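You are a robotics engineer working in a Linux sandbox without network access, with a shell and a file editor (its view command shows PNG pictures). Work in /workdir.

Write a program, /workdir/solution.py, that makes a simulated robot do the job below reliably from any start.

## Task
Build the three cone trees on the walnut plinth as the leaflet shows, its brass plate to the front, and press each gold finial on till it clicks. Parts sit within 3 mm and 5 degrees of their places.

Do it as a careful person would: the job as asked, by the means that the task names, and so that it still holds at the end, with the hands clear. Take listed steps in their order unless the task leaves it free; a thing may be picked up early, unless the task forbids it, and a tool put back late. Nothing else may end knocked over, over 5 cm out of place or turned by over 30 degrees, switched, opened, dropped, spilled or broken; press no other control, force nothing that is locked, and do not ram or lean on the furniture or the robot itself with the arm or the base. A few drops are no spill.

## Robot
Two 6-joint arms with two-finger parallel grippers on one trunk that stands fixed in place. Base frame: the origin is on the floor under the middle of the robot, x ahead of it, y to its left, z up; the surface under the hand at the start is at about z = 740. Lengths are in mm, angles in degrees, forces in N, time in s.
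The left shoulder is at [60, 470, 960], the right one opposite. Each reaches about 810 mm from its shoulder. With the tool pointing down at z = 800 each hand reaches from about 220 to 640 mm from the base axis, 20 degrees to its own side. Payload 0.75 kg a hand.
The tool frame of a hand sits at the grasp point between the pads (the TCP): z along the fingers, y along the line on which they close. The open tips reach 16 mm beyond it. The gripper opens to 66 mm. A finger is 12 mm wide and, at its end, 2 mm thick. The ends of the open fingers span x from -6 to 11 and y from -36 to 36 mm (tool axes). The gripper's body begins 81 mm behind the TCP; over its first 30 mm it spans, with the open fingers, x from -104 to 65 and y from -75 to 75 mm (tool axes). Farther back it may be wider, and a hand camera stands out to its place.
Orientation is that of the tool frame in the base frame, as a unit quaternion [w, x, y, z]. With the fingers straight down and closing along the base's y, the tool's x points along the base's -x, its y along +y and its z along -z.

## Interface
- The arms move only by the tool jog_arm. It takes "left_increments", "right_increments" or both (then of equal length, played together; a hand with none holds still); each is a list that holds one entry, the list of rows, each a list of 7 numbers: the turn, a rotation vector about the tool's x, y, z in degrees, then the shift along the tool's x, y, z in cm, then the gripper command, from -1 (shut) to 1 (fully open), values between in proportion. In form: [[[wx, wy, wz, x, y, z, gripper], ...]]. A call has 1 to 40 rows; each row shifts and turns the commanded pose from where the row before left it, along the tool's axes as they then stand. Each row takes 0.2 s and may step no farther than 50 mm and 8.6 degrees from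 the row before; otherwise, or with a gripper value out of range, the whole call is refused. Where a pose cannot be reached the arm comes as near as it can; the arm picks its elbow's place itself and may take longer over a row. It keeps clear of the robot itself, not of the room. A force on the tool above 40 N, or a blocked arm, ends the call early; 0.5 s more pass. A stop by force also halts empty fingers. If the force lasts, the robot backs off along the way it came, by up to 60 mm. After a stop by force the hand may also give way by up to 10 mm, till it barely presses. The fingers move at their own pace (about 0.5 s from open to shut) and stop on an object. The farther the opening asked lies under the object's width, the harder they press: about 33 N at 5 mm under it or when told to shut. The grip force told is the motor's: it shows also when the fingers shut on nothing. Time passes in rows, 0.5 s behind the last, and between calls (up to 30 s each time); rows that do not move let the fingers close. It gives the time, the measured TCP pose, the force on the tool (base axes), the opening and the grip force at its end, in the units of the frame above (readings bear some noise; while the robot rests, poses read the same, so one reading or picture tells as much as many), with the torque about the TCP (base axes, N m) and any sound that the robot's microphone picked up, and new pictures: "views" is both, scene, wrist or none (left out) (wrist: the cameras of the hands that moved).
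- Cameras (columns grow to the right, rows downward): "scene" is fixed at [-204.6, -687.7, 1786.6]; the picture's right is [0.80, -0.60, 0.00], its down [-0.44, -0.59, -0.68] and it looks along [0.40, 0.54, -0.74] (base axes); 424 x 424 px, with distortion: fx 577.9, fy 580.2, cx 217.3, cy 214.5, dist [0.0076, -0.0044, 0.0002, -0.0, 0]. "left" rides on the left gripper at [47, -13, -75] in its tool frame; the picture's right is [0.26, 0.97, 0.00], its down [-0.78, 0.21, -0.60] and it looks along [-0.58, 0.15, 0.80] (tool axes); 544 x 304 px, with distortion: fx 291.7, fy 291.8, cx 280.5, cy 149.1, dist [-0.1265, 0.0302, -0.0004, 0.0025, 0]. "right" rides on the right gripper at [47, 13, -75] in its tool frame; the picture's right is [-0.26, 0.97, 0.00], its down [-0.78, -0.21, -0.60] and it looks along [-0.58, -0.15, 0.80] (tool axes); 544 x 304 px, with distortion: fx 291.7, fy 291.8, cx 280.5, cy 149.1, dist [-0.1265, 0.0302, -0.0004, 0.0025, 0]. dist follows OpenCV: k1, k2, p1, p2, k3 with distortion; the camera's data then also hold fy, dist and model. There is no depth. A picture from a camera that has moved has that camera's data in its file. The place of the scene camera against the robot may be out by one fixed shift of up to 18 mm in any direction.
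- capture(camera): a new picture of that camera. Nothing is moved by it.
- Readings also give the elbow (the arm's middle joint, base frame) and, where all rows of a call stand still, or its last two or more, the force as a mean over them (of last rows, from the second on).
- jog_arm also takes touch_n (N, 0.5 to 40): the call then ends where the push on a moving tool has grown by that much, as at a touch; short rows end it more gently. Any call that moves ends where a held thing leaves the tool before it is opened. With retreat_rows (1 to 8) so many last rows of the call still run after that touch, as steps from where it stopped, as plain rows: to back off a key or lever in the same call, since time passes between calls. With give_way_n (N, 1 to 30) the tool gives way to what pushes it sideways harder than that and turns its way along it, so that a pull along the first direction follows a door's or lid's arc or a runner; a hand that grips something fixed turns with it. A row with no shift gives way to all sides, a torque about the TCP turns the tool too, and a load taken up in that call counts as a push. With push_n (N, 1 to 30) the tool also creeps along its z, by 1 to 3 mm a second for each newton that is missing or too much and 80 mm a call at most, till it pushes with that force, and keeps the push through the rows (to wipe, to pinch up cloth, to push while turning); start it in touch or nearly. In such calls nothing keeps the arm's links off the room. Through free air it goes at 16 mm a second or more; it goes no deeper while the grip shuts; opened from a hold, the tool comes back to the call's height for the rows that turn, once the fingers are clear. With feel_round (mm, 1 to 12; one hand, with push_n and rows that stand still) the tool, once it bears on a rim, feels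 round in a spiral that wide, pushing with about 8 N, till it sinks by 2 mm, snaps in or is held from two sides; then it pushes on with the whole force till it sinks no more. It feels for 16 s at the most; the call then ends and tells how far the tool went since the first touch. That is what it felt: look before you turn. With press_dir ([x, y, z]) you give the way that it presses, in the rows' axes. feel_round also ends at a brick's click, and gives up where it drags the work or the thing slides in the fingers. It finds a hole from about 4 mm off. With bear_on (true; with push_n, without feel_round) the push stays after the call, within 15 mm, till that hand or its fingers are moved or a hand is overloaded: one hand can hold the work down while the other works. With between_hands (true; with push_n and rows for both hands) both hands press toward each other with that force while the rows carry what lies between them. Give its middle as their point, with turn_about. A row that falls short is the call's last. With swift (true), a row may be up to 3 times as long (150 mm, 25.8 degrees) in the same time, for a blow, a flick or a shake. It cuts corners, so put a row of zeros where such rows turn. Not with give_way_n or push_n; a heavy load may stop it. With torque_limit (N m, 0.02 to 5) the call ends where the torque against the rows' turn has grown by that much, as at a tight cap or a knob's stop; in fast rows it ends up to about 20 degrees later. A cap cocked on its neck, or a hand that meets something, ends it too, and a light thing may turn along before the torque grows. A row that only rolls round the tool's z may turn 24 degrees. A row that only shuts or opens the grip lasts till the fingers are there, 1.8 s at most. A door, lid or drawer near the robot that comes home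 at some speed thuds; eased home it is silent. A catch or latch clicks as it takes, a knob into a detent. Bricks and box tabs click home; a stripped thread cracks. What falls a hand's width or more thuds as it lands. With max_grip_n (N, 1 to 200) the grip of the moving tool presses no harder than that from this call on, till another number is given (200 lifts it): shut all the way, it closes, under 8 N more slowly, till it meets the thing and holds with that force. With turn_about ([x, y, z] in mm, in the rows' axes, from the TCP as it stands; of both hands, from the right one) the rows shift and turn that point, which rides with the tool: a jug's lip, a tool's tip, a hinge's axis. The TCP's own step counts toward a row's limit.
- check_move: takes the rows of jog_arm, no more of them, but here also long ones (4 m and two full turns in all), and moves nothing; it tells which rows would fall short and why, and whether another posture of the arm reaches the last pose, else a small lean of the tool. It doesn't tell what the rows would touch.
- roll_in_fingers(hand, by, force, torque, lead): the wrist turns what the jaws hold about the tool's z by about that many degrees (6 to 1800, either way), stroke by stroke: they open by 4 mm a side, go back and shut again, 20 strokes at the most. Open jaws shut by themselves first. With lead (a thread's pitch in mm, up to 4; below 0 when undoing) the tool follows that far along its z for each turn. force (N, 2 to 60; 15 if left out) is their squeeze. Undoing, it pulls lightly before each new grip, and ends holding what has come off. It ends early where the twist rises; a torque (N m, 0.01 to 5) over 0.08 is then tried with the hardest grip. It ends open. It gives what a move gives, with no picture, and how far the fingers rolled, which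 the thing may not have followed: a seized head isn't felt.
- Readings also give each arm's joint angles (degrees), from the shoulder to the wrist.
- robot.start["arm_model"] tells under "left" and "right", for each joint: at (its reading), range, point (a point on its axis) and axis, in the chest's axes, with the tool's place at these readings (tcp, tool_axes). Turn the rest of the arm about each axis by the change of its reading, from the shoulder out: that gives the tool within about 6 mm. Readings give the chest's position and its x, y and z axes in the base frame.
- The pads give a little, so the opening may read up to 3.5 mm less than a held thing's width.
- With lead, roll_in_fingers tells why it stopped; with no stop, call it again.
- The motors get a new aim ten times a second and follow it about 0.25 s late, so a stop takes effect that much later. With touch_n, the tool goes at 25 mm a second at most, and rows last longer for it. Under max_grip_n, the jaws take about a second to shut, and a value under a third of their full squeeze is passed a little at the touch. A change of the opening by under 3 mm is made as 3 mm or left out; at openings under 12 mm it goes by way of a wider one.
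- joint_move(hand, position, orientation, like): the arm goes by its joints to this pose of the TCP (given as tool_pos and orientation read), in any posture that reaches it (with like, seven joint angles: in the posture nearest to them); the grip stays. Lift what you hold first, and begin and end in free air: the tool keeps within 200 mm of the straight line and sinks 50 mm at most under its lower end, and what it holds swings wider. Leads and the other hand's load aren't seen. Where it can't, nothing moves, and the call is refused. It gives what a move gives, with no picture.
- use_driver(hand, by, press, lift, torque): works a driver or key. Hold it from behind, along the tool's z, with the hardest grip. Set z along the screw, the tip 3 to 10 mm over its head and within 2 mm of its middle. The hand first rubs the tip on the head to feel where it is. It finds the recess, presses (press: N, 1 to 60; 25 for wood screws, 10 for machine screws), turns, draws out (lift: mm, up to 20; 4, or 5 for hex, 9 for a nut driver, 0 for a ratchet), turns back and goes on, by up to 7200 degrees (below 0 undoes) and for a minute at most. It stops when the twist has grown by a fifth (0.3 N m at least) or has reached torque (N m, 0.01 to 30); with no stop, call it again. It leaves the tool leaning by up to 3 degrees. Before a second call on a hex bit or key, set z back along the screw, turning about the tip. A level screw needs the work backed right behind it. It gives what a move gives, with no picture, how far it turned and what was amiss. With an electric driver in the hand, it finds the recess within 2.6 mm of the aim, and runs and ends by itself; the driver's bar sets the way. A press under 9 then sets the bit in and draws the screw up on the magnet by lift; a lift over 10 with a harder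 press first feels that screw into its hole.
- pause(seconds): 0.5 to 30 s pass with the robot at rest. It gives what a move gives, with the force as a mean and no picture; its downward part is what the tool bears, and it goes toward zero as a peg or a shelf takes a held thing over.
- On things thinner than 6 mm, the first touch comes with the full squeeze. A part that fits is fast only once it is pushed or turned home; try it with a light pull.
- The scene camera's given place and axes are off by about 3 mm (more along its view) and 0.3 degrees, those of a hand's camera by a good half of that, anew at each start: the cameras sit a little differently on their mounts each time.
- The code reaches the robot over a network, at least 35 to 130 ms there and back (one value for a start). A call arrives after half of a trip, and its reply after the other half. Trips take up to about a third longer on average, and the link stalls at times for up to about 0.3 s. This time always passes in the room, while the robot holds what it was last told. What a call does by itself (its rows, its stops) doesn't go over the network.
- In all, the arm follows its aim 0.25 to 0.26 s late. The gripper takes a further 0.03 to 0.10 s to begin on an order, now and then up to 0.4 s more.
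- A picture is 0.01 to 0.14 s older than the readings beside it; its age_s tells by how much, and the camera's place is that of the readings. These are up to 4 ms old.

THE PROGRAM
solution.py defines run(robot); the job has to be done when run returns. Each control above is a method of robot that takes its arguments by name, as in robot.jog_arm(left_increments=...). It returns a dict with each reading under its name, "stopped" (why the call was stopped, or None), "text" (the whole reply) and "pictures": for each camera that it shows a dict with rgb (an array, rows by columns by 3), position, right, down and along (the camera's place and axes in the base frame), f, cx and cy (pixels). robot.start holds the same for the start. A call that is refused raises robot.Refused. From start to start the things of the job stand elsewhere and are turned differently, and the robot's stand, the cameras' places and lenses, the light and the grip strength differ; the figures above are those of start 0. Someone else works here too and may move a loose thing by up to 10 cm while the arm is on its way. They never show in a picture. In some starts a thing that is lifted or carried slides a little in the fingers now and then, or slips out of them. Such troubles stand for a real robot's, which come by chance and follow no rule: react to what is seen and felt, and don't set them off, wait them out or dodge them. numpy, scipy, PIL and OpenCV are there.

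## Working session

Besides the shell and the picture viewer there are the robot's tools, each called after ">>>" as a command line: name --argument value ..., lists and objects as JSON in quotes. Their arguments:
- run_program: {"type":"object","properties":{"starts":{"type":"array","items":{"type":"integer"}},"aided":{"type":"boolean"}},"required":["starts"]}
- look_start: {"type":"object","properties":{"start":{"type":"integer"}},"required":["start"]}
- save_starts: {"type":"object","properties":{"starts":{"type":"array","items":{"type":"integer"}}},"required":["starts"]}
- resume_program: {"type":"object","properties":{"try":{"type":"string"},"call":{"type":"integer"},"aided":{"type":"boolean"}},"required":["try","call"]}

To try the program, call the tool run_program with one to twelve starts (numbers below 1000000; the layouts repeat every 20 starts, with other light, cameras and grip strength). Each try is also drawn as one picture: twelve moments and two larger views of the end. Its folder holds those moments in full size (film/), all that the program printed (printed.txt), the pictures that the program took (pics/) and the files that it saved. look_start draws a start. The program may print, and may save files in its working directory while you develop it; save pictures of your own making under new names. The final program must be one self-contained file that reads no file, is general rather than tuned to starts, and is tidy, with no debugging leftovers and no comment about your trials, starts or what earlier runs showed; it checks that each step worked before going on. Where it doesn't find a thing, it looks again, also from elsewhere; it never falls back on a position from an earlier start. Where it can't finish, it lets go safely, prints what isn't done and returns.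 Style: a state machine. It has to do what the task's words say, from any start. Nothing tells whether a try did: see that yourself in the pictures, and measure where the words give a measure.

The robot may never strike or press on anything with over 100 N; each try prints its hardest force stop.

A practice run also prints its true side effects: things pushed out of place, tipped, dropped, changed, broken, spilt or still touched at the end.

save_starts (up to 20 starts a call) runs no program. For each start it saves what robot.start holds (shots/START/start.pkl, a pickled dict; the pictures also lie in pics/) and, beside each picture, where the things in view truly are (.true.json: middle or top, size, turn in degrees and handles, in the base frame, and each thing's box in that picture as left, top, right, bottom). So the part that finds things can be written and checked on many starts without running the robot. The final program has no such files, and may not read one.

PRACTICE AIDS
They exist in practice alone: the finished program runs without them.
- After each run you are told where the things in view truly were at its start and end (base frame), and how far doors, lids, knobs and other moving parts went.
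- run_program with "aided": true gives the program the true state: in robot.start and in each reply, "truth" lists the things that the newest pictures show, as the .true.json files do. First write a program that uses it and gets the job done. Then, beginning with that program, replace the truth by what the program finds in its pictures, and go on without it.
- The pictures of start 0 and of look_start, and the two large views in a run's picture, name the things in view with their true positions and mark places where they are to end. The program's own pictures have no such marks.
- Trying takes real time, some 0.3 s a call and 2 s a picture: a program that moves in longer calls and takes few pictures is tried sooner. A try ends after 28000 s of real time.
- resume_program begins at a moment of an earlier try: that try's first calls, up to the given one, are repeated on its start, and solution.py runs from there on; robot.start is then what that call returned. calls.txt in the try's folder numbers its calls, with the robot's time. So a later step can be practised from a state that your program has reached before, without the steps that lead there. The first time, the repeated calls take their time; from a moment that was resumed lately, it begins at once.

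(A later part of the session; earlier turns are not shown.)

>>> run_program --starts '[44,103,104,105,106,111,114,118,208,210,214]' --aided true

```text
start 44: the program ran to its end; ended at 508 s after 339 calls; force stops 0; side effects: none; picture: runs/045_start44/film.png
truly, at the start (base frame, mm): medium rod middle [540.0, -30.0, 832.0], turned -90.0 degrees; wooden spool middle [298.0, 120.0, 763.0], turned -2.0 degrees; medium disc middle [290.0, 285.0, 756.0], turned -90.0 degrees; striped tree cone middle [405.0, -215.0, 796.0], turned -90.0 degrees; daisy collar middle [513.0, 451.0, 756.0], turned 31.0 degrees; long rod middle [540.0, 110.0, 842.0], turned -90.0 degrees; wooden spool middle [280.0, 70.0, 763.0], turned -90.0 degrees; large disc middle [567.0, 291.0, 756.0], turned 47.0 degrees; paisley tree cone middle [543.0, -242.0, 806.0], turned 84.0 degrees; daisy collar middle [422.0, 427.0, 756.0], turned 89.0 degrees; short rod middle [540.0, 40.0, 822.0], turned -90.0 degrees; wooden spool middle [301.0, -122.0, 763.0], turned -45.0 degrees; small disc middle [406.0, 326.0, 756.0], turned -5.0 degrees; brocade tree cone middle [290.0, -215.0, 786.0], turned 50.0 degrees; daisy collar middle [305.0, 410.0, 756.0], turned -90.0 degrees; gold finial middle [495.0, -330.0, 761.0], turned -90.0 degrees
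truly, at the end (base frame, mm): medium rod middle [404.0, 143.0, 838.0], turned -147.0 degrees; wooden spool middle [297.0, 121.0, 763.0], turned -2.0 degrees; medium disc middle [289.0, 286.0, 756.0], turned -90.0 degrees; striped tree cone middle [403.0, -215.0, 796.0], turned -90.0 degrees; daisy collar middle [513.0, 451.0, 756.0], turned 30.0 degrees; wooden spool middle [279.0, 71.0, 763.0], turned -90.0 degrees; large disc middle [567.0, 291.0, 756.0], turned 47.0 degrees; paisley tree cone middle [501.0, -177.0, 806.0], turned 84.0 degrees; daisy collar middle [422.0, 427.0, 756.0], turned 89.0 degrees; wooden spool middle [299.0, -121.0, 763.0], turned -45.0 degrees; small disc middle [406.0, 326.0, 756.0], turned -5.0 degrees; brocade tree cone middle [288.0, -214.0, 786.0], turned 50.0 degrees; daisy collar middle [305.0, 411.0, 756.0], turned -90.0 degrees; gold finial middle [399.0, 45.0, 948.0], turned -102.0 degrees; gold finial middle [404.0, 140.0, 928.0], turned 142.0 degrees
1  0@7 snap | 0  0@7 snap | 2  2@7 snap | built [2, 2, 2] calls 339 cpu 20 MB 292

start 103: the program ran to its end; ended at 727 s after 591 calls; force stops 0; side effects: none; picture: runs/045_start103/film.png
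truly, at the start (base frame, mm): medium rod middle [590.0, -80.0, 832.0], turned -90.0 degrees; wooden spool middle [598.0, 172.0, 763.0], turned 2.0 degrees; medium disc middle [340.0, 235.0, 756.0], turned -90.0 degrees; striped tree cone middle [455.0, -265.0, 796.0], turned -90.0 degrees; daisy collar middle [555.0, 360.0, 756.0], turned -90.0 degrees; long rod middle [590.0, 60.0, 842.0], turned -90.0 degrees; wooden spool middle [373.0, 168.0, 763.0], turned 89.0 degrees; large disc middle [606.0, 250.0, 756.0], turned 75.0 degrees; paisley tree cone middle [578.0, -285.0, 806.0], turned 120.0 degrees; daisy collar middle [466.0, 390.0, 756.0], turned -45.0 degrees; short rod middle [590.0, -10.0, 822.0], turned -90.0 degrees; wooden spool middle [504.0, 193.0, 763.0], turned 157.0 degrees; small disc middle [473.0, 267.0, 756.0], turned -73.0 degrees; brocade tree cone middle [364.0, -281.0, 786.0], turned -2.0 degrees; daisy collar middle [369.0, 333.0, 756.0], turned -2.0 degrees; gold finial middle [545.0, -380.0, 761.0], turned -90.0 degrees
truly, at the end (base frame, mm): medium rod middle [454.0, 95.0, 838.0], turned -78.0 degrees; wooden spool middle [598.0, 172.0, 763.0], turned 2.0 degrees; medium disc middle [340.0, 235.0, 756.0], turned -90.0 degrees; striped tree cone middle [455.0, -265.0, 796.0], turned -90.0 degrees; daisy collar middle [555.0, 360.0, 756.0], turned -90.0 degrees; long rod middle [455.0, -10.0, 848.0], turned -95.0 degrees; wooden spool middle [373.0, 168.0, 763.0], turned 89.0 degrees; large disc middle [606.0, 250.0, 756.0], turned 75.0 degrees; paisley tree cone middle [578.0, -285.0, 806.0], turned 120.0 degrees; daisy collar middle [466.0, 390.0, 756.0], turned -45.0 degrees; short rod middle [455.0, -116.0, 828.0], turned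 -176.0 degrees; wooden spool middle [504.0, 193.0, 763.0], turned 157.0 degrees; small disc middle [473.0, 267.0, 756.0], turned -73.0 degrees; brocade tree cone middle [364.0, -281.0, 786.0], turned -2.0 degrees; daisy collar middle [369.0, 333.0, 756.0], turned -2.0 degrees; gold finial middle [455.0, -10.0, 948.0], turned -22.0 degrees
1  9@9 snap | 2  16@11 snap | 0  16@11 snap | built [2, 2, 2] calls 591 cpu 20 MB 290

start 104: the program ran to its end; ended at 979 s after 678 calls; force stops 0; side effects: none; picture: runs/045_start104/film.png
truly, at the start (base frame, mm): medium rod middle [540.0, -30.0, 832.0], turned -90.0 degrees; wooden spool middle [298.0, 120.0, 763.0], turned -2.0 degrees; medium disc middle [290.0, 285.0, 756.0], turned -90.0 degrees; striped tree cone middle [405.0, -215.0, 796.0], turned -90.0 degrees; daisy collar middle [513.0, 451.0, 756.0], turned 31.0 degrees; long rod middle [540.0, 110.0, 842.0], turned -90.0 degrees; wooden spool middle [280.0, 70.0, 763.0], turned -90.0 degrees; large disc middle [567.0, 291.0, 756.0], turned 47.0 degrees; paisley tree cone middle [543.0, -242.0, 806.0], turned 84.0 degrees; daisy collar middle [422.0, 427.0, 756.0], turned 89.0 degrees; short rod middle [540.0, 40.0, 822.0], turned -90.0 degrees; wooden spool middle [301.0, -122.0, 763.0], turned -45.0 degrees; small disc middle [406.0, 326.0, 756.0], turned -5.0 degrees; brocade tree cone middle [290.0, -215.0, 786.0], turned 50.0 degrees; daisy collar middle [305.0, 410.0, 756.0], turned -90.0 degrees; gold finial middle [495.0, -330.0, 761.0], turned -90.0 degrees
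truly, at the end (base frame, mm): medium rod middle [411.0, 143.0, 838.0], turned -146.0 degrees; wooden spool middle [307.0, 115.0, 763.0], turned 0.0 degrees; medium disc middle [295.0, 279.0, 756.0], turned -89.0 degrees; striped tree cone middle [420.0, -218.0, 796.0], turned -89.0 degrees; daisy collar middle [515.0, 450.0, 756.0], turned 32.0 degrees; long rod middle [415.0, 35.0, 848.0], turned -100.0 degrees; wooden spool middle [290.0, 64.0, 763.0], turned -89.0 degrees; large disc middle [572.0, 291.0, 756.0], turned 48.0 degrees; paisley tree cone middle [558.0, -243.0, 806.0], turned 86.0 degrees; daisy collar middle [424.0, 424.0, 756.0], turned 90.0 degrees; wooden spool middle [314.0, -127.0, 763.0], turned -44.0 degrees; small disc middle [410.0, 323.0, 756.0], turned -4.0 degrees; brocade tree cone middle [305.0, -220.0, 786.0], turned 51.0 degrees; daisy collar middle [308.0, 405.0, 756.0], turned -89.0 degrees; gold finial middle [415.0, 35.0, 948.0], turned -80.0 degrees; gold finial middle [410.0, 145.0, 928.0], turned -74.0 degrees
1  0@7 snap | 0  21@14 snap | trouble: the fingers missed the finial
trouble: the finial has slid in the fingers
trouble: the finial is no longer where it was
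2  20@14 snap | built [2, 2, 2] calls 678 cpu 47 MB 350

start 105: the program ran to its end; ended at 727 s after 569 calls; force stops 0; side effects: none; picture: runs/045_start105/film.png
truly, at the start (base frame, mm): medium rod middle [490.0, -30.0, 832.0], turned -90.0 degrees; wooden spool middle [462.0, -107.0, 763.0], turned -128.0 degrees; medium disc middle [240.0, 285.0, 756.0], turned -90.0 degrees; striped tree cone middle [355.0, -215.0, 796.0], turned -90.0 degrees; daisy collar middle [523.0, 427.0, 756.0], turned -9.0 degrees; long rod middle [490.0, 110.0, 842.0], turned -90.0 degrees; wooden spool middle [468.0, 190.0, 763.0], turned -71.0 degrees; large disc middle [480.0, 309.0, 756.0], turned 28.0 degrees; paisley tree cone middle [485.0, -243.0, 806.0], turned -136.0 degrees; daisy collar middle [372.0, 473.0, 756.0], turned -124.0 degrees; short rod middle [490.0, 40.0, 822.0], turned -90.0 degrees; wooden spool middle [248.0, -41.0, 763.0], turned 17.0 degrees; small disc middle [371.0, 324.0, 756.0], turned -120.0 degrees; brocade tree cone middle [268.0, -223.0, 786.0], turned -124.0 degrees; daisy collar middle [265.0, 412.0, 756.0], turned -102.0 degrees; gold finial middle [337.0, -336.0, 757.0], turned 6.0 degrees
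truly, at the end (base frame, mm): medium rod middle [356.0, 148.0, 838.0], turned -92.0 degrees; wooden spool middle [462.0, -107.0, 763.0], turned -128.0 degrees; medium disc middle [240.0, 285.0, 756.0], turned -90.0 degrees; striped tree cone middle [355.0, -215.0, 796.0], turned -90.0 degrees; daisy collar middle [523.0, 427.0, 756.0], turned -9.0 degrees; long rod middle [353.0, 45.0, 848.0], turned -102.0 degrees; wooden spool middle [468.0, 190.0, 763.0], turned -71.0 degrees; large disc middle [480.0, 309.0, 756.0], turned 28.0 degrees; paisley tree cone middle [485.0, -243.0, 806.0], turned -136.0 degrees; daisy collar middle [372.0, 473.0, 756.0], turned -124.0 degrees; short rod middle [355.0, -64.0, 828.0], turned -124.0 degrees; wooden spool middle [248.0, -41.0, 763.0], turned 17.0 degrees; small disc middle [371.0, 324.0, 756.0], turned -120.0 degrees; brocade tree cone middle [268.0, -223.0, 786.0], turned -124.0 degrees; daisy collar middle [265.0, 412.0, 756.0], turned -102.0 degrees; gold finial middle [350.0, 47.0, 948.0], turned -123.0 degrees
1  20@14 snap | 2  2@7 snap | 0  23@17 snap | built [2, 2, 2] calls 569 cpu 21 MB 300

start 106: the program ran to its end; ended at 732 s after 573 calls; force stops 0; side effects: none; picture: runs/045_start106/film.png
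truly, at the start (base frame, mm): medium rod middle [540.0, -80.0, 832.0], turned -90.0 degrees; wooden spool middle [280.0, 90.0, 763.0], turned -90.0 degrees; medium disc middle [290.0, 235.0, 756.0], turned -90.0 degrees; striped tree cone middle [405.0, -265.0, 796.0], turned -90.0 degrees; daisy collar middle [473.0, 381.0, 756.0], turned 92.0 degrees; long rod middle [540.0, 60.0, 842.0], turned -90.0 degrees; wooden spool middle [523.0, -137.0, 763.0], turned -9.0 degrees; large disc middle [555.0, 226.0, 756.0], turned -167.0 degrees; paisley tree cone middle [525.0, -265.0, 806.0], turned -20.0 degrees; daisy collar middle [393.0, 419.0, 756.0], turned 45.0 degrees; short rod middle [540.0, -10.0, 822.0], turned -90.0 degrees; wooden spool middle [505.0, -56.0, 763.0], turned 89.0 degrees; small disc middle [443.0, 215.0, 756.0], turned -99.0 degrees; brocade tree cone middle [290.0, -265.0, 786.0], turned 50.0 degrees; daisy collar middle [305.0, 360.0, 756.0], turned -90.0 degrees; gold finial middle [495.0, -380.0, 761.0], turned -90.0 degrees
truly, at the end (base frame, mm): medium rod middle [404.0, 96.0, 838.0], turned -70.0 degrees; medium disc middle [290.0, 235.0, 756.0], turned -90.0 degrees; striped tree cone middle [404.0, -265.0, 796.0], turned -90.0 degrees; daisy collar middle [473.0, 381.0, 756.0], turned 92.0 degrees; long rod middle [404.0, -9.0, 848.0], turned -91.0 degrees; wooden spool middle [523.0, -137.0, 763.0], turned -9.0 degrees; large disc middle [555.0, 226.0, 756.0], turned -167.0 degrees; paisley tree cone middle [524.0, -265.0, 806.0], turned -20.0 degrees; daisy collar middle [393.0, 419.0, 756.0], turned 45.0 degrees; short rod middle [404.0, -115.0, 828.0], turned -84.0 degrees; wooden spool middle [505.0, -56.0, 763.0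], turned 89.0 degrees; small disc middle [443.0, 215.0, 756.0], turned -99.0 degrees; brocade tree cone middle [289.0, -265.0, 786.0], turned 50.0 degrees; daisy collar middle [305.0, 360.0, 756.0], turned -90.0 degrees; gold finial middle [404.0, -9.0, 948.0], turned -83.0 degrees; gold finial middle [404.0, 96.0, 928.0], turned 96.0 degrees
trouble: the short rod has slid in the fingers
1  8@9 snap | 0  21@14 snap | 2  9@9 snap | built [2, 2, 2] calls 573 cpu 22 MB 296

start 111: the program ran to its end; ended at 618 s after 478 calls; force stops 0; side effects: none; picture: runs/045_start111/film.png
truly, at the start (base frame, mm): medium rod middle [490.0, 20.0, 832.0], turned -90.0 degrees; wooden spool middle [451.0, 185.0, 763.0], turned -167.0 degrees; medium disc middle [240.0, 335.0, 756.0], turned -90.0 degrees; striped tree cone middle [355.0, -165.0, 796.0], turned -90.0 degrees; daisy collar middle [455.0, 435.0, 756.0], turned -165.0 degrees; long rod middle [490.0, 160.0, 842.0], turned -90.0 degrees; wooden spool middle [443.0, -14.0, 763.0], turned -94.0 degrees; large disc middle [470.0, 335.0, 756.0], turned -90.0 degrees; paisley tree cone middle [457.0, -152.0, 806.0], turned -63.0 degrees; daisy collar middle [471.0, 545.0, 755.0], turned -111.0 degrees; short rod middle [490.0, 90.0, 822.0], turned -90.0 degrees; wooden spool middle [264.0, 27.0, 763.0], turned 0.0 degrees; small disc middle [352.0, 379.0, 756.0], turned -145.0 degrees; brocade tree cone middle [240.0, -165.0, 786.0], turned 50.0 degrees; daisy collar middle [254.0, 494.0, 756.0], turned 99.0 degrees; gold finial middle [444.0, -266.0, 757.0], turned -157.0 degrees
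truly, at the end (base frame, mm): medium rod middle [355.0, 195.0, 838.0], turned 3.0 degrees; wooden spool middle [451.0, 185.0, 763.0], turned -167.0 degrees; medium disc middle [240.0, 335.0, 756.0], turned -90.0 degrees; striped tree cone middle [355.0, -165.0, 796.0], turned -90.0 degrees; daisy collar middle [455.0, 435.0, 756.0], turned -165.0 degrees; long rod middle [357.0, 87.0, 848.0], turned -78.0 degrees; wooden spool middle [443.0, -14.0, 763.0], turned -94.0 degrees; large disc middle [470.0, 335.0, 756.0], turned -90.0 degrees; paisley tree cone middle [457.0, -152.0, 806.0], turned -63.0 degrees; daisy collar middle [471.0, 545.0, 755.0], turned -111.0 degrees; short rod middle [356.0, -15.0, 828.0], turned -109.0 degrees; wooden spool middle [264.0, 27.0, 763.0], turned 0.0 degrees; small disc middle [352.0, 379.0, 756.0], turned -145.0 degrees; brocade tree cone middle [240.0, -165.0, 786.0], turned 50.0 degrees; daisy collar middle [254.0, 494.0, 756.0], turned 99.0 degrees; gold finial middle [355.0, 195.0, 928.0], turned 102.0 degrees
0  8@9 snap | 1  15@11 snap | 2  8@9 snap | built [2, 2, 2] calls 478 cpu 22 MB 291

start 114: the program ran to its end; ended at 614 s after 435 calls; force stops 0; side effects: none; picture: runs/045_start114/film.png
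truly, at the start (base frame, mm): medium rod middle [490.0, -80.0, 832.0], turned -90.0 degrees; wooden spool middle [230.0, 90.0, 763.0], turned -90.0 degrees; medium disc middle [240.0, 235.0, 756.0], turned -90.0 degrees; striped tree cone middle [355.0, -265.0, 796.0], turned -90.0 degrees; daisy collar middle [499.0, 374.0, 756.0], turned 83.0 degrees; long rod middle [490.0, 60.0, 842.0], turned -90.0 degrees; wooden spool middle [440.0, -43.0, 763.0], turned 93.0 degrees; large disc middle [521.0, 257.0, 756.0], turned -129.0 degrees; paisley tree cone middle [463.0, -256.0, 806.0], turned 1.0 degrees; daisy collar middle [362.0, 423.0, 756.0], turned 155.0 degrees; short rod middle [490.0, -10.0, 822.0], turned -90.0 degrees; wooden spool middle [260.0, 161.0, 763.0], turned -28.0 degrees; small disc middle [359.0, 219.0, 756.0], turned 95.0 degrees; brocade tree cone middle [240.0, -265.0, 786.0], turned 50.0 degrees; daisy collar middle [267.0, 401.0, 756.0], turned 120.0 degrees; gold finial middle [445.0, -380.0, 761.0], turned -90.0 degrees
truly, at the end (base frame, mm): medium rod middle [354.0, 96.0, 838.0], turned -145.0 degrees; wooden spool middle [230.0, 90.0, 763.0], turned -90.0 degrees; medium disc middle [240.0, 235.0, 756.0], turned -90.0 degrees; striped tree cone middle [355.0, -265.0, 796.0], turned -90.0 degrees; daisy collar middle [499.0, 374.0, 756.0], turned 83.0 degrees; long rod middle [356.0, -12.0, 848.0], turned -101.0 degrees; wooden spool middle [440.0, -43.0, 763.0], turned 93.0 degrees; large disc middle [521.0, 257.0, 756.0], turned -129.0 degrees; paisley tree cone middle [463.0, -256.0, 806.0], turned 1.0 degrees; daisy collar middle [362.0, 423.0, 756.0], turned 155.0 degrees; short rod middle [355.0, -117.0, 828.0],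 turned -79.0 degrees; wooden spool middle [260.0, 161.0, 763.0], turned -28.0 degrees; small disc middle [359.0, 219.0, 756.0], turned 95.0 degrees; brocade tree cone middle [240.0, -265.0, 786.0], turned 50.0 degrees; daisy collar middle [267.0, 401.0, 756.0], turned 120.0 degrees; gold finial middle [356.0, -11.0, 948.0], turned -87.0 degrees
1  2@7 snap | 0  21@14 snap | 2  0@7 snap | built [2, 2, 2] calls 435 cpu 22 MB 293

start 118: the program ran to its end; ended at 575 s after 423 calls; force stops 0; side effects: none; picture: runs/045_start118/film.png
truly, at the start (base frame, mm): medium rod middle [540.0, -180.0, 832.0], turned -90.0 degrees; wooden spool middle [298.0, -12.0, 763.0], turned -123.0 degrees; medium disc middle [290.0, 135.0, 756.0], turned -90.0 degrees; striped tree cone middle [390.0, -354.0, 796.0], turned 175.0 degrees; daisy collar middle [512.0, 317.0, 756.0], turned 101.0 degrees; long rod middle [540.0, -40.0, 842.0], turned -90.0 degrees; wooden spool middle [306.0, -213.0, 763.0], turned -20.0 degrees; large disc middle [535.0, 174.0, 756.0], turned -83.0 degrees; paisley tree cone middle [538.0, -356.0, 806.0], turned -34.0 degrees; daisy collar middle [422.0, 292.0, 756.0], turned -70.0 degrees; short rod middle [540.0, -110.0, 822.0], turned -90.0 degrees; wooden spool middle [280.0, -150.0, 763.0], turned -90.0 degrees; small disc middle [379.0, 178.0, 756.0], turned 127.0 degrees; brocade tree cone middle [290.0, -365.0, 786.0], turned 50.0 degrees; daisy collar middle [328.0, 283.0, 756.0], turned 131.0 degrees; gold finial middle [495.0, -480.0, 761.0], turned -90.0 degrees
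truly, at the end (base frame, mm): medium rod middle [401.0, -3.0, 838.0], turned -56.0 degrees; wooden spool middle [298.0, -12.0, 763.0], turned -123.0 degrees; medium disc middle [290.0, 135.0, 756.0], turned -90.0 degrees; striped tree cone middle [389.0, -354.0, 796.0], turned 175.0 degrees; daisy collar middle [512.0, 317.0, 756.0], turned 101.0 degrees; long rod middle [401.0, -111.0, 848.0], turned -101.0 degrees; wooden spool middle [305.0, -213.0, 763.0], turned -20.0 degrees; paisley tree cone middle [537.0, -356.0, 806.0], turned -34.0 degrees; daisy collar middle [422.0, 292.0, 756.0], turned -70.0 degrees; short rod middle [404.0, -213.0, 828.0], turned -34.0 degrees; wooden spool middle [279.0, -150.0, 763.0], turned -90.0 degrees; brocade tree cone middle [289.0, -365.0, 786.0], turned 50.0 degrees; daisy collar middle [328.0, 283.0, 756.0], turned 131.0 degrees; gold finial middle [398.0, 0.0, 928.0], turned 9.0 degrees; gold finial middle [398.0, -113.0, 948.0], turned -61.0 degrees; gold finial middle [403.0, -212.0, 908.0], turned -140.0 degrees
2  0@7 snap | 1  20@14 snap | 0  0@7 snap | built [2, 2, 2] calls 423 cpu 20 MB 292

start 208: the program ran to its end; ended at 594 s after 449 calls; force stops 0; side effects: none; picture: runs/045_start208/film.png
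truly, at the start (base frame, mm): medium rod middle [490.0, -80.0, 832.0], turned -90.0 degrees; wooden spool middle [448.0, 13.0, 763.0], turned 95.0 degrees; medium disc middle [240.0, 235.0, 756.0], turned -90.0 degrees; striped tree cone middle [359.0, -245.0, 796.0], turned 129.0 degrees; daisy collar middle [459.0, 401.0, 756.0], turned -84.0 degrees; long rod middle [490.0, 60.0, 842.0], turned -90.0 degrees; wooden spool middle [508.0, -146.0, 763.0], turned 153.0 degrees; large disc middle [519.0, 250.0, 756.0], turned -40.0 degrees; paisley tree cone middle [475.0, -265.0, 806.0], turned -20.0 degrees; daisy collar middle [311.0, 324.0, 756.0], turned -155.0 degrees; short rod middle [490.0, -10.0, 822.0], turned -90.0 degrees; wooden spool middle [230.0, -50.0, 763.0], turned -90.0 degrees; small disc middle [356.0, 209.0, 756.0], turned -107.0 degrees; brocade tree cone middle [259.0, -252.0, 786.0], turned -175.0 degrees; daisy collar middle [359.0, 446.0, 755.0], turned -39.0 degrees; gold finial middle [445.0, -380.0, 761.0], turned -90.0 degrees
truly, at the end (base frame, mm): medium rod middle [354.0, 96.0, 838.0], turned -147.0 degrees; wooden spool middle [448.0, 13.0, 763.0], turned 95.0 degrees; medium disc middle [240.0, 235.0, 756.0], turned -90.0 degrees; striped tree cone middle [359.0, -245.0, 796.0], turned 129.0 degrees; daisy collar middle [459.0, 401.0, 756.0], turned -84.0 degrees; long rod middle [353.0, -13.0, 848.0], turned -101.0 degrees; wooden spool middle [508.0, -146.0, 763.0], turned 153.0 degrees; large disc middle [519.0, 250.0, 756.0], turned -40.0 degrees; paisley tree cone middle [475.0, -265.0, 806.0], turned -20.0 degrees; daisy collar middle [311.0, 324.0, 756.0], turned -155.0 degrees; short rod middle [356.0, -116.0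, 828.0], turned -58.0 degrees; wooden spool middle [230.0, -50.0, 763.0], turned -90.0 degrees; small disc middle [356.0, 209.0, 756.0], turned -107.0 degrees; brocade tree cone middle [259.0, -252.0, 786.0], turned -175.0 degrees; daisy collar middle [359.0, 446.0, 755.0], turned -39.0 degrees; gold finial middle [356.0, -116.0, 908.0], turned -92.0 degrees
0  | 2  20@14 snap | 1  0@7 snap | built [2, 2, 2] calls 449 cpu 24 MB 292

start 210: the program ran to its end; ended at 507 s after 353 calls; force stops 0; side effects: none; picture: runs/045_start210/film.png
truly, at the start (base frame, mm): medium rod middle [540.0, -30.0, 832.0], turned -90.0 degrees; wooden spool middle [497.0, 22.0, 763.0], turned 2.0 degrees; medium disc middle [290.0, 285.0, 756.0], turned -90.0 degrees; striped tree cone middle [405.0, -215.0, 796.0], turned -90.0 degrees; daisy collar middle [520.0, 377.0, 756.0], turned 20.0 degrees; long rod middle [540.0, 110.0, 842.0], turned -90.0 degrees; wooden spool middle [301.0, 165.0, 763.0], turned 30.0 degrees; large disc middle [499.0, 282.0, 756.0], turned -167.0 degrees; paisley tree cone middle [525.0, -215.0, 806.0], turned -20.0 degrees; daisy collar middle [431.0, 434.0, 756.0], turned 26.0 degrees; short rod middle [540.0, 40.0, 822.0], turned -90.0 degrees; wooden spool middle [569.0, -113.0, 763.0], turned -141.0 degrees; small disc middle [391.0, 330.0, 756.0], turned -173.0 degrees; brocade tree cone middle [290.0, -215.0, 786.0], turned 50.0 degrees; daisy collar middle [305.0, 410.0, 756.0], turned -90.0 degrees; gold finial middle [495.0, -330.0, 761.0], turned -90.0 degrees
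truly, at the end (base frame, mm): medium rod middle [404.0, 143.0, 838.0], turned -147.0 degrees; wooden spool middle [497.0, 22.0, 763.0], turned 2.0 degrees; medium disc middle [290.0, 285.0, 756.0], turned -90.0 degrees; striped tree cone middle [405.0, -215.0, 796.0], turned -90.0 degrees; daisy collar middle [520.0, 377.0, 756.0], turned 20.0 degrees; long rod middle [405.0, 40.0, 848.0], turned -116.0 degrees; wooden spool middle [301.0, 165.0, 763.0], turned 30.0 degrees; large disc middle [499.0, 282.0, 756.0], turned -167.0 degrees; paisley tree cone middle [525.0, -215.0, 806.0], turned -20.0 degrees; daisy collar middle [431.0, 434.0, 756.0], turned 26.0 degrees; short rod middle [405.0, -65.0, 828.0], turned -162.0 degrees; wooden spool middle [569.0, -113.0, 763.0], turned -141.0 degrees; small disc middle [391.0, 330.0, 756.0], turned -173.0 degrees; brocade tree cone middle [290.0, -215.0, 786.0], turned 50.0 degrees; daisy collar middle [305.0, 410.0, 756.0], turned -90.0 degrees; gold finial middle [405.0, 40.0, 948.0], turned -97.0 degrees
1  0@7 snap | 0  0@7 snap | 2  1@7 snap | built [2, 2, 2] calls 353 cpu 19 MB 291

start 214: the program ran to its end; ended at 546 s after 394 calls; force stops 0; side effects: none; picture: runs/045_start214/film.png
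truly, at the start (base frame, mm): medium rod middle [490.0, -80.0, 832.0], turned -90.0 degrees; wooden spool middle [230.0, 90.0, 763.0], turned -90.0 degrees; medium disc middle [240.0, 235.0, 756.0], turned -90.0 degrees; striped tree cone middle [355.0, -265.0, 796.0], turned -90.0 degrees; daisy collar middle [499.0, 374.0, 756.0], turned 83.0 degrees; long rod middle [490.0, 60.0, 842.0], turned -90.0 degrees; wooden spool middle [440.0, -43.0, 763.0], turned 93.0 degrees; large disc middle [521.0, 257.0, 756.0], turned -129.0 degrees; paisley tree cone middle [463.0, -256.0, 806.0], turned 1.0 degrees; daisy collar middle [362.0, 423.0, 756.0], turned 155.0 degrees; short rod middle [490.0, -10.0, 822.0], turned -90.0 degrees; wooden spool middle [260.0, 161.0, 763.0], turned -28.0 degrees; small disc middle [359.0, 219.0, 756.0], turned 95.0 degrees; brocade tree cone middle [240.0, -265.0, 786.0], turned 50.0 degrees; daisy collar middle [267.0, 401.0, 756.0], turned 120.0 degrees; gold finial middle [445.0, -380.0, 761.0], turned -90.0 degrees
truly, at the end (base frame, mm): medium rod middle [353.0, 95.0, 838.0], turned -140.0 degrees; wooden spool middle [230.0, 90.0, 763.0], turned -90.0 degrees; medium disc middle [240.0, 235.0, 756.0], turned -90.0 degrees; striped tree cone middle [355.0, -265.0, 796.0], turned -90.0 degrees; daisy collar middle [499.0, 374.0, 756.0], turned 83.0 degrees; long rod middle [355.0, -12.0, 848.0], turned -101.0 degrees; wooden spool middle [440.0, -43.0, 763.0], turned 93.0 degrees; large disc middle [521.0, 257.0, 756.0], turned -129.0 degrees; paisley tree cone middle [463.0, -256.0, 806.0], turned 1.0 degrees; daisy collar middle [362.0, 423.0, 756.0], turned 155.0 degrees; short rod middle [355.0, -117.0, 828.0],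 turned -87.0 degrees; wooden spool middle [260.0, 161.0, 763.0], turned -28.0 degrees; small disc middle [359.0, 219.0, 756.0], turned 95.0 degrees; brocade tree cone middle [240.0, -265.0, 786.0], turned 50.0 degrees; daisy collar middle [267.0, 401.0, 756.0], turned 120.0 degrees; gold finial middle [355.0, -12.0, 948.0], turned -90.0 degrees
1  0@7 snap | 0  10@9 snap | 2  4@7 snap | built [2, 2, 2] calls 394 cpu 22 MB 293
```

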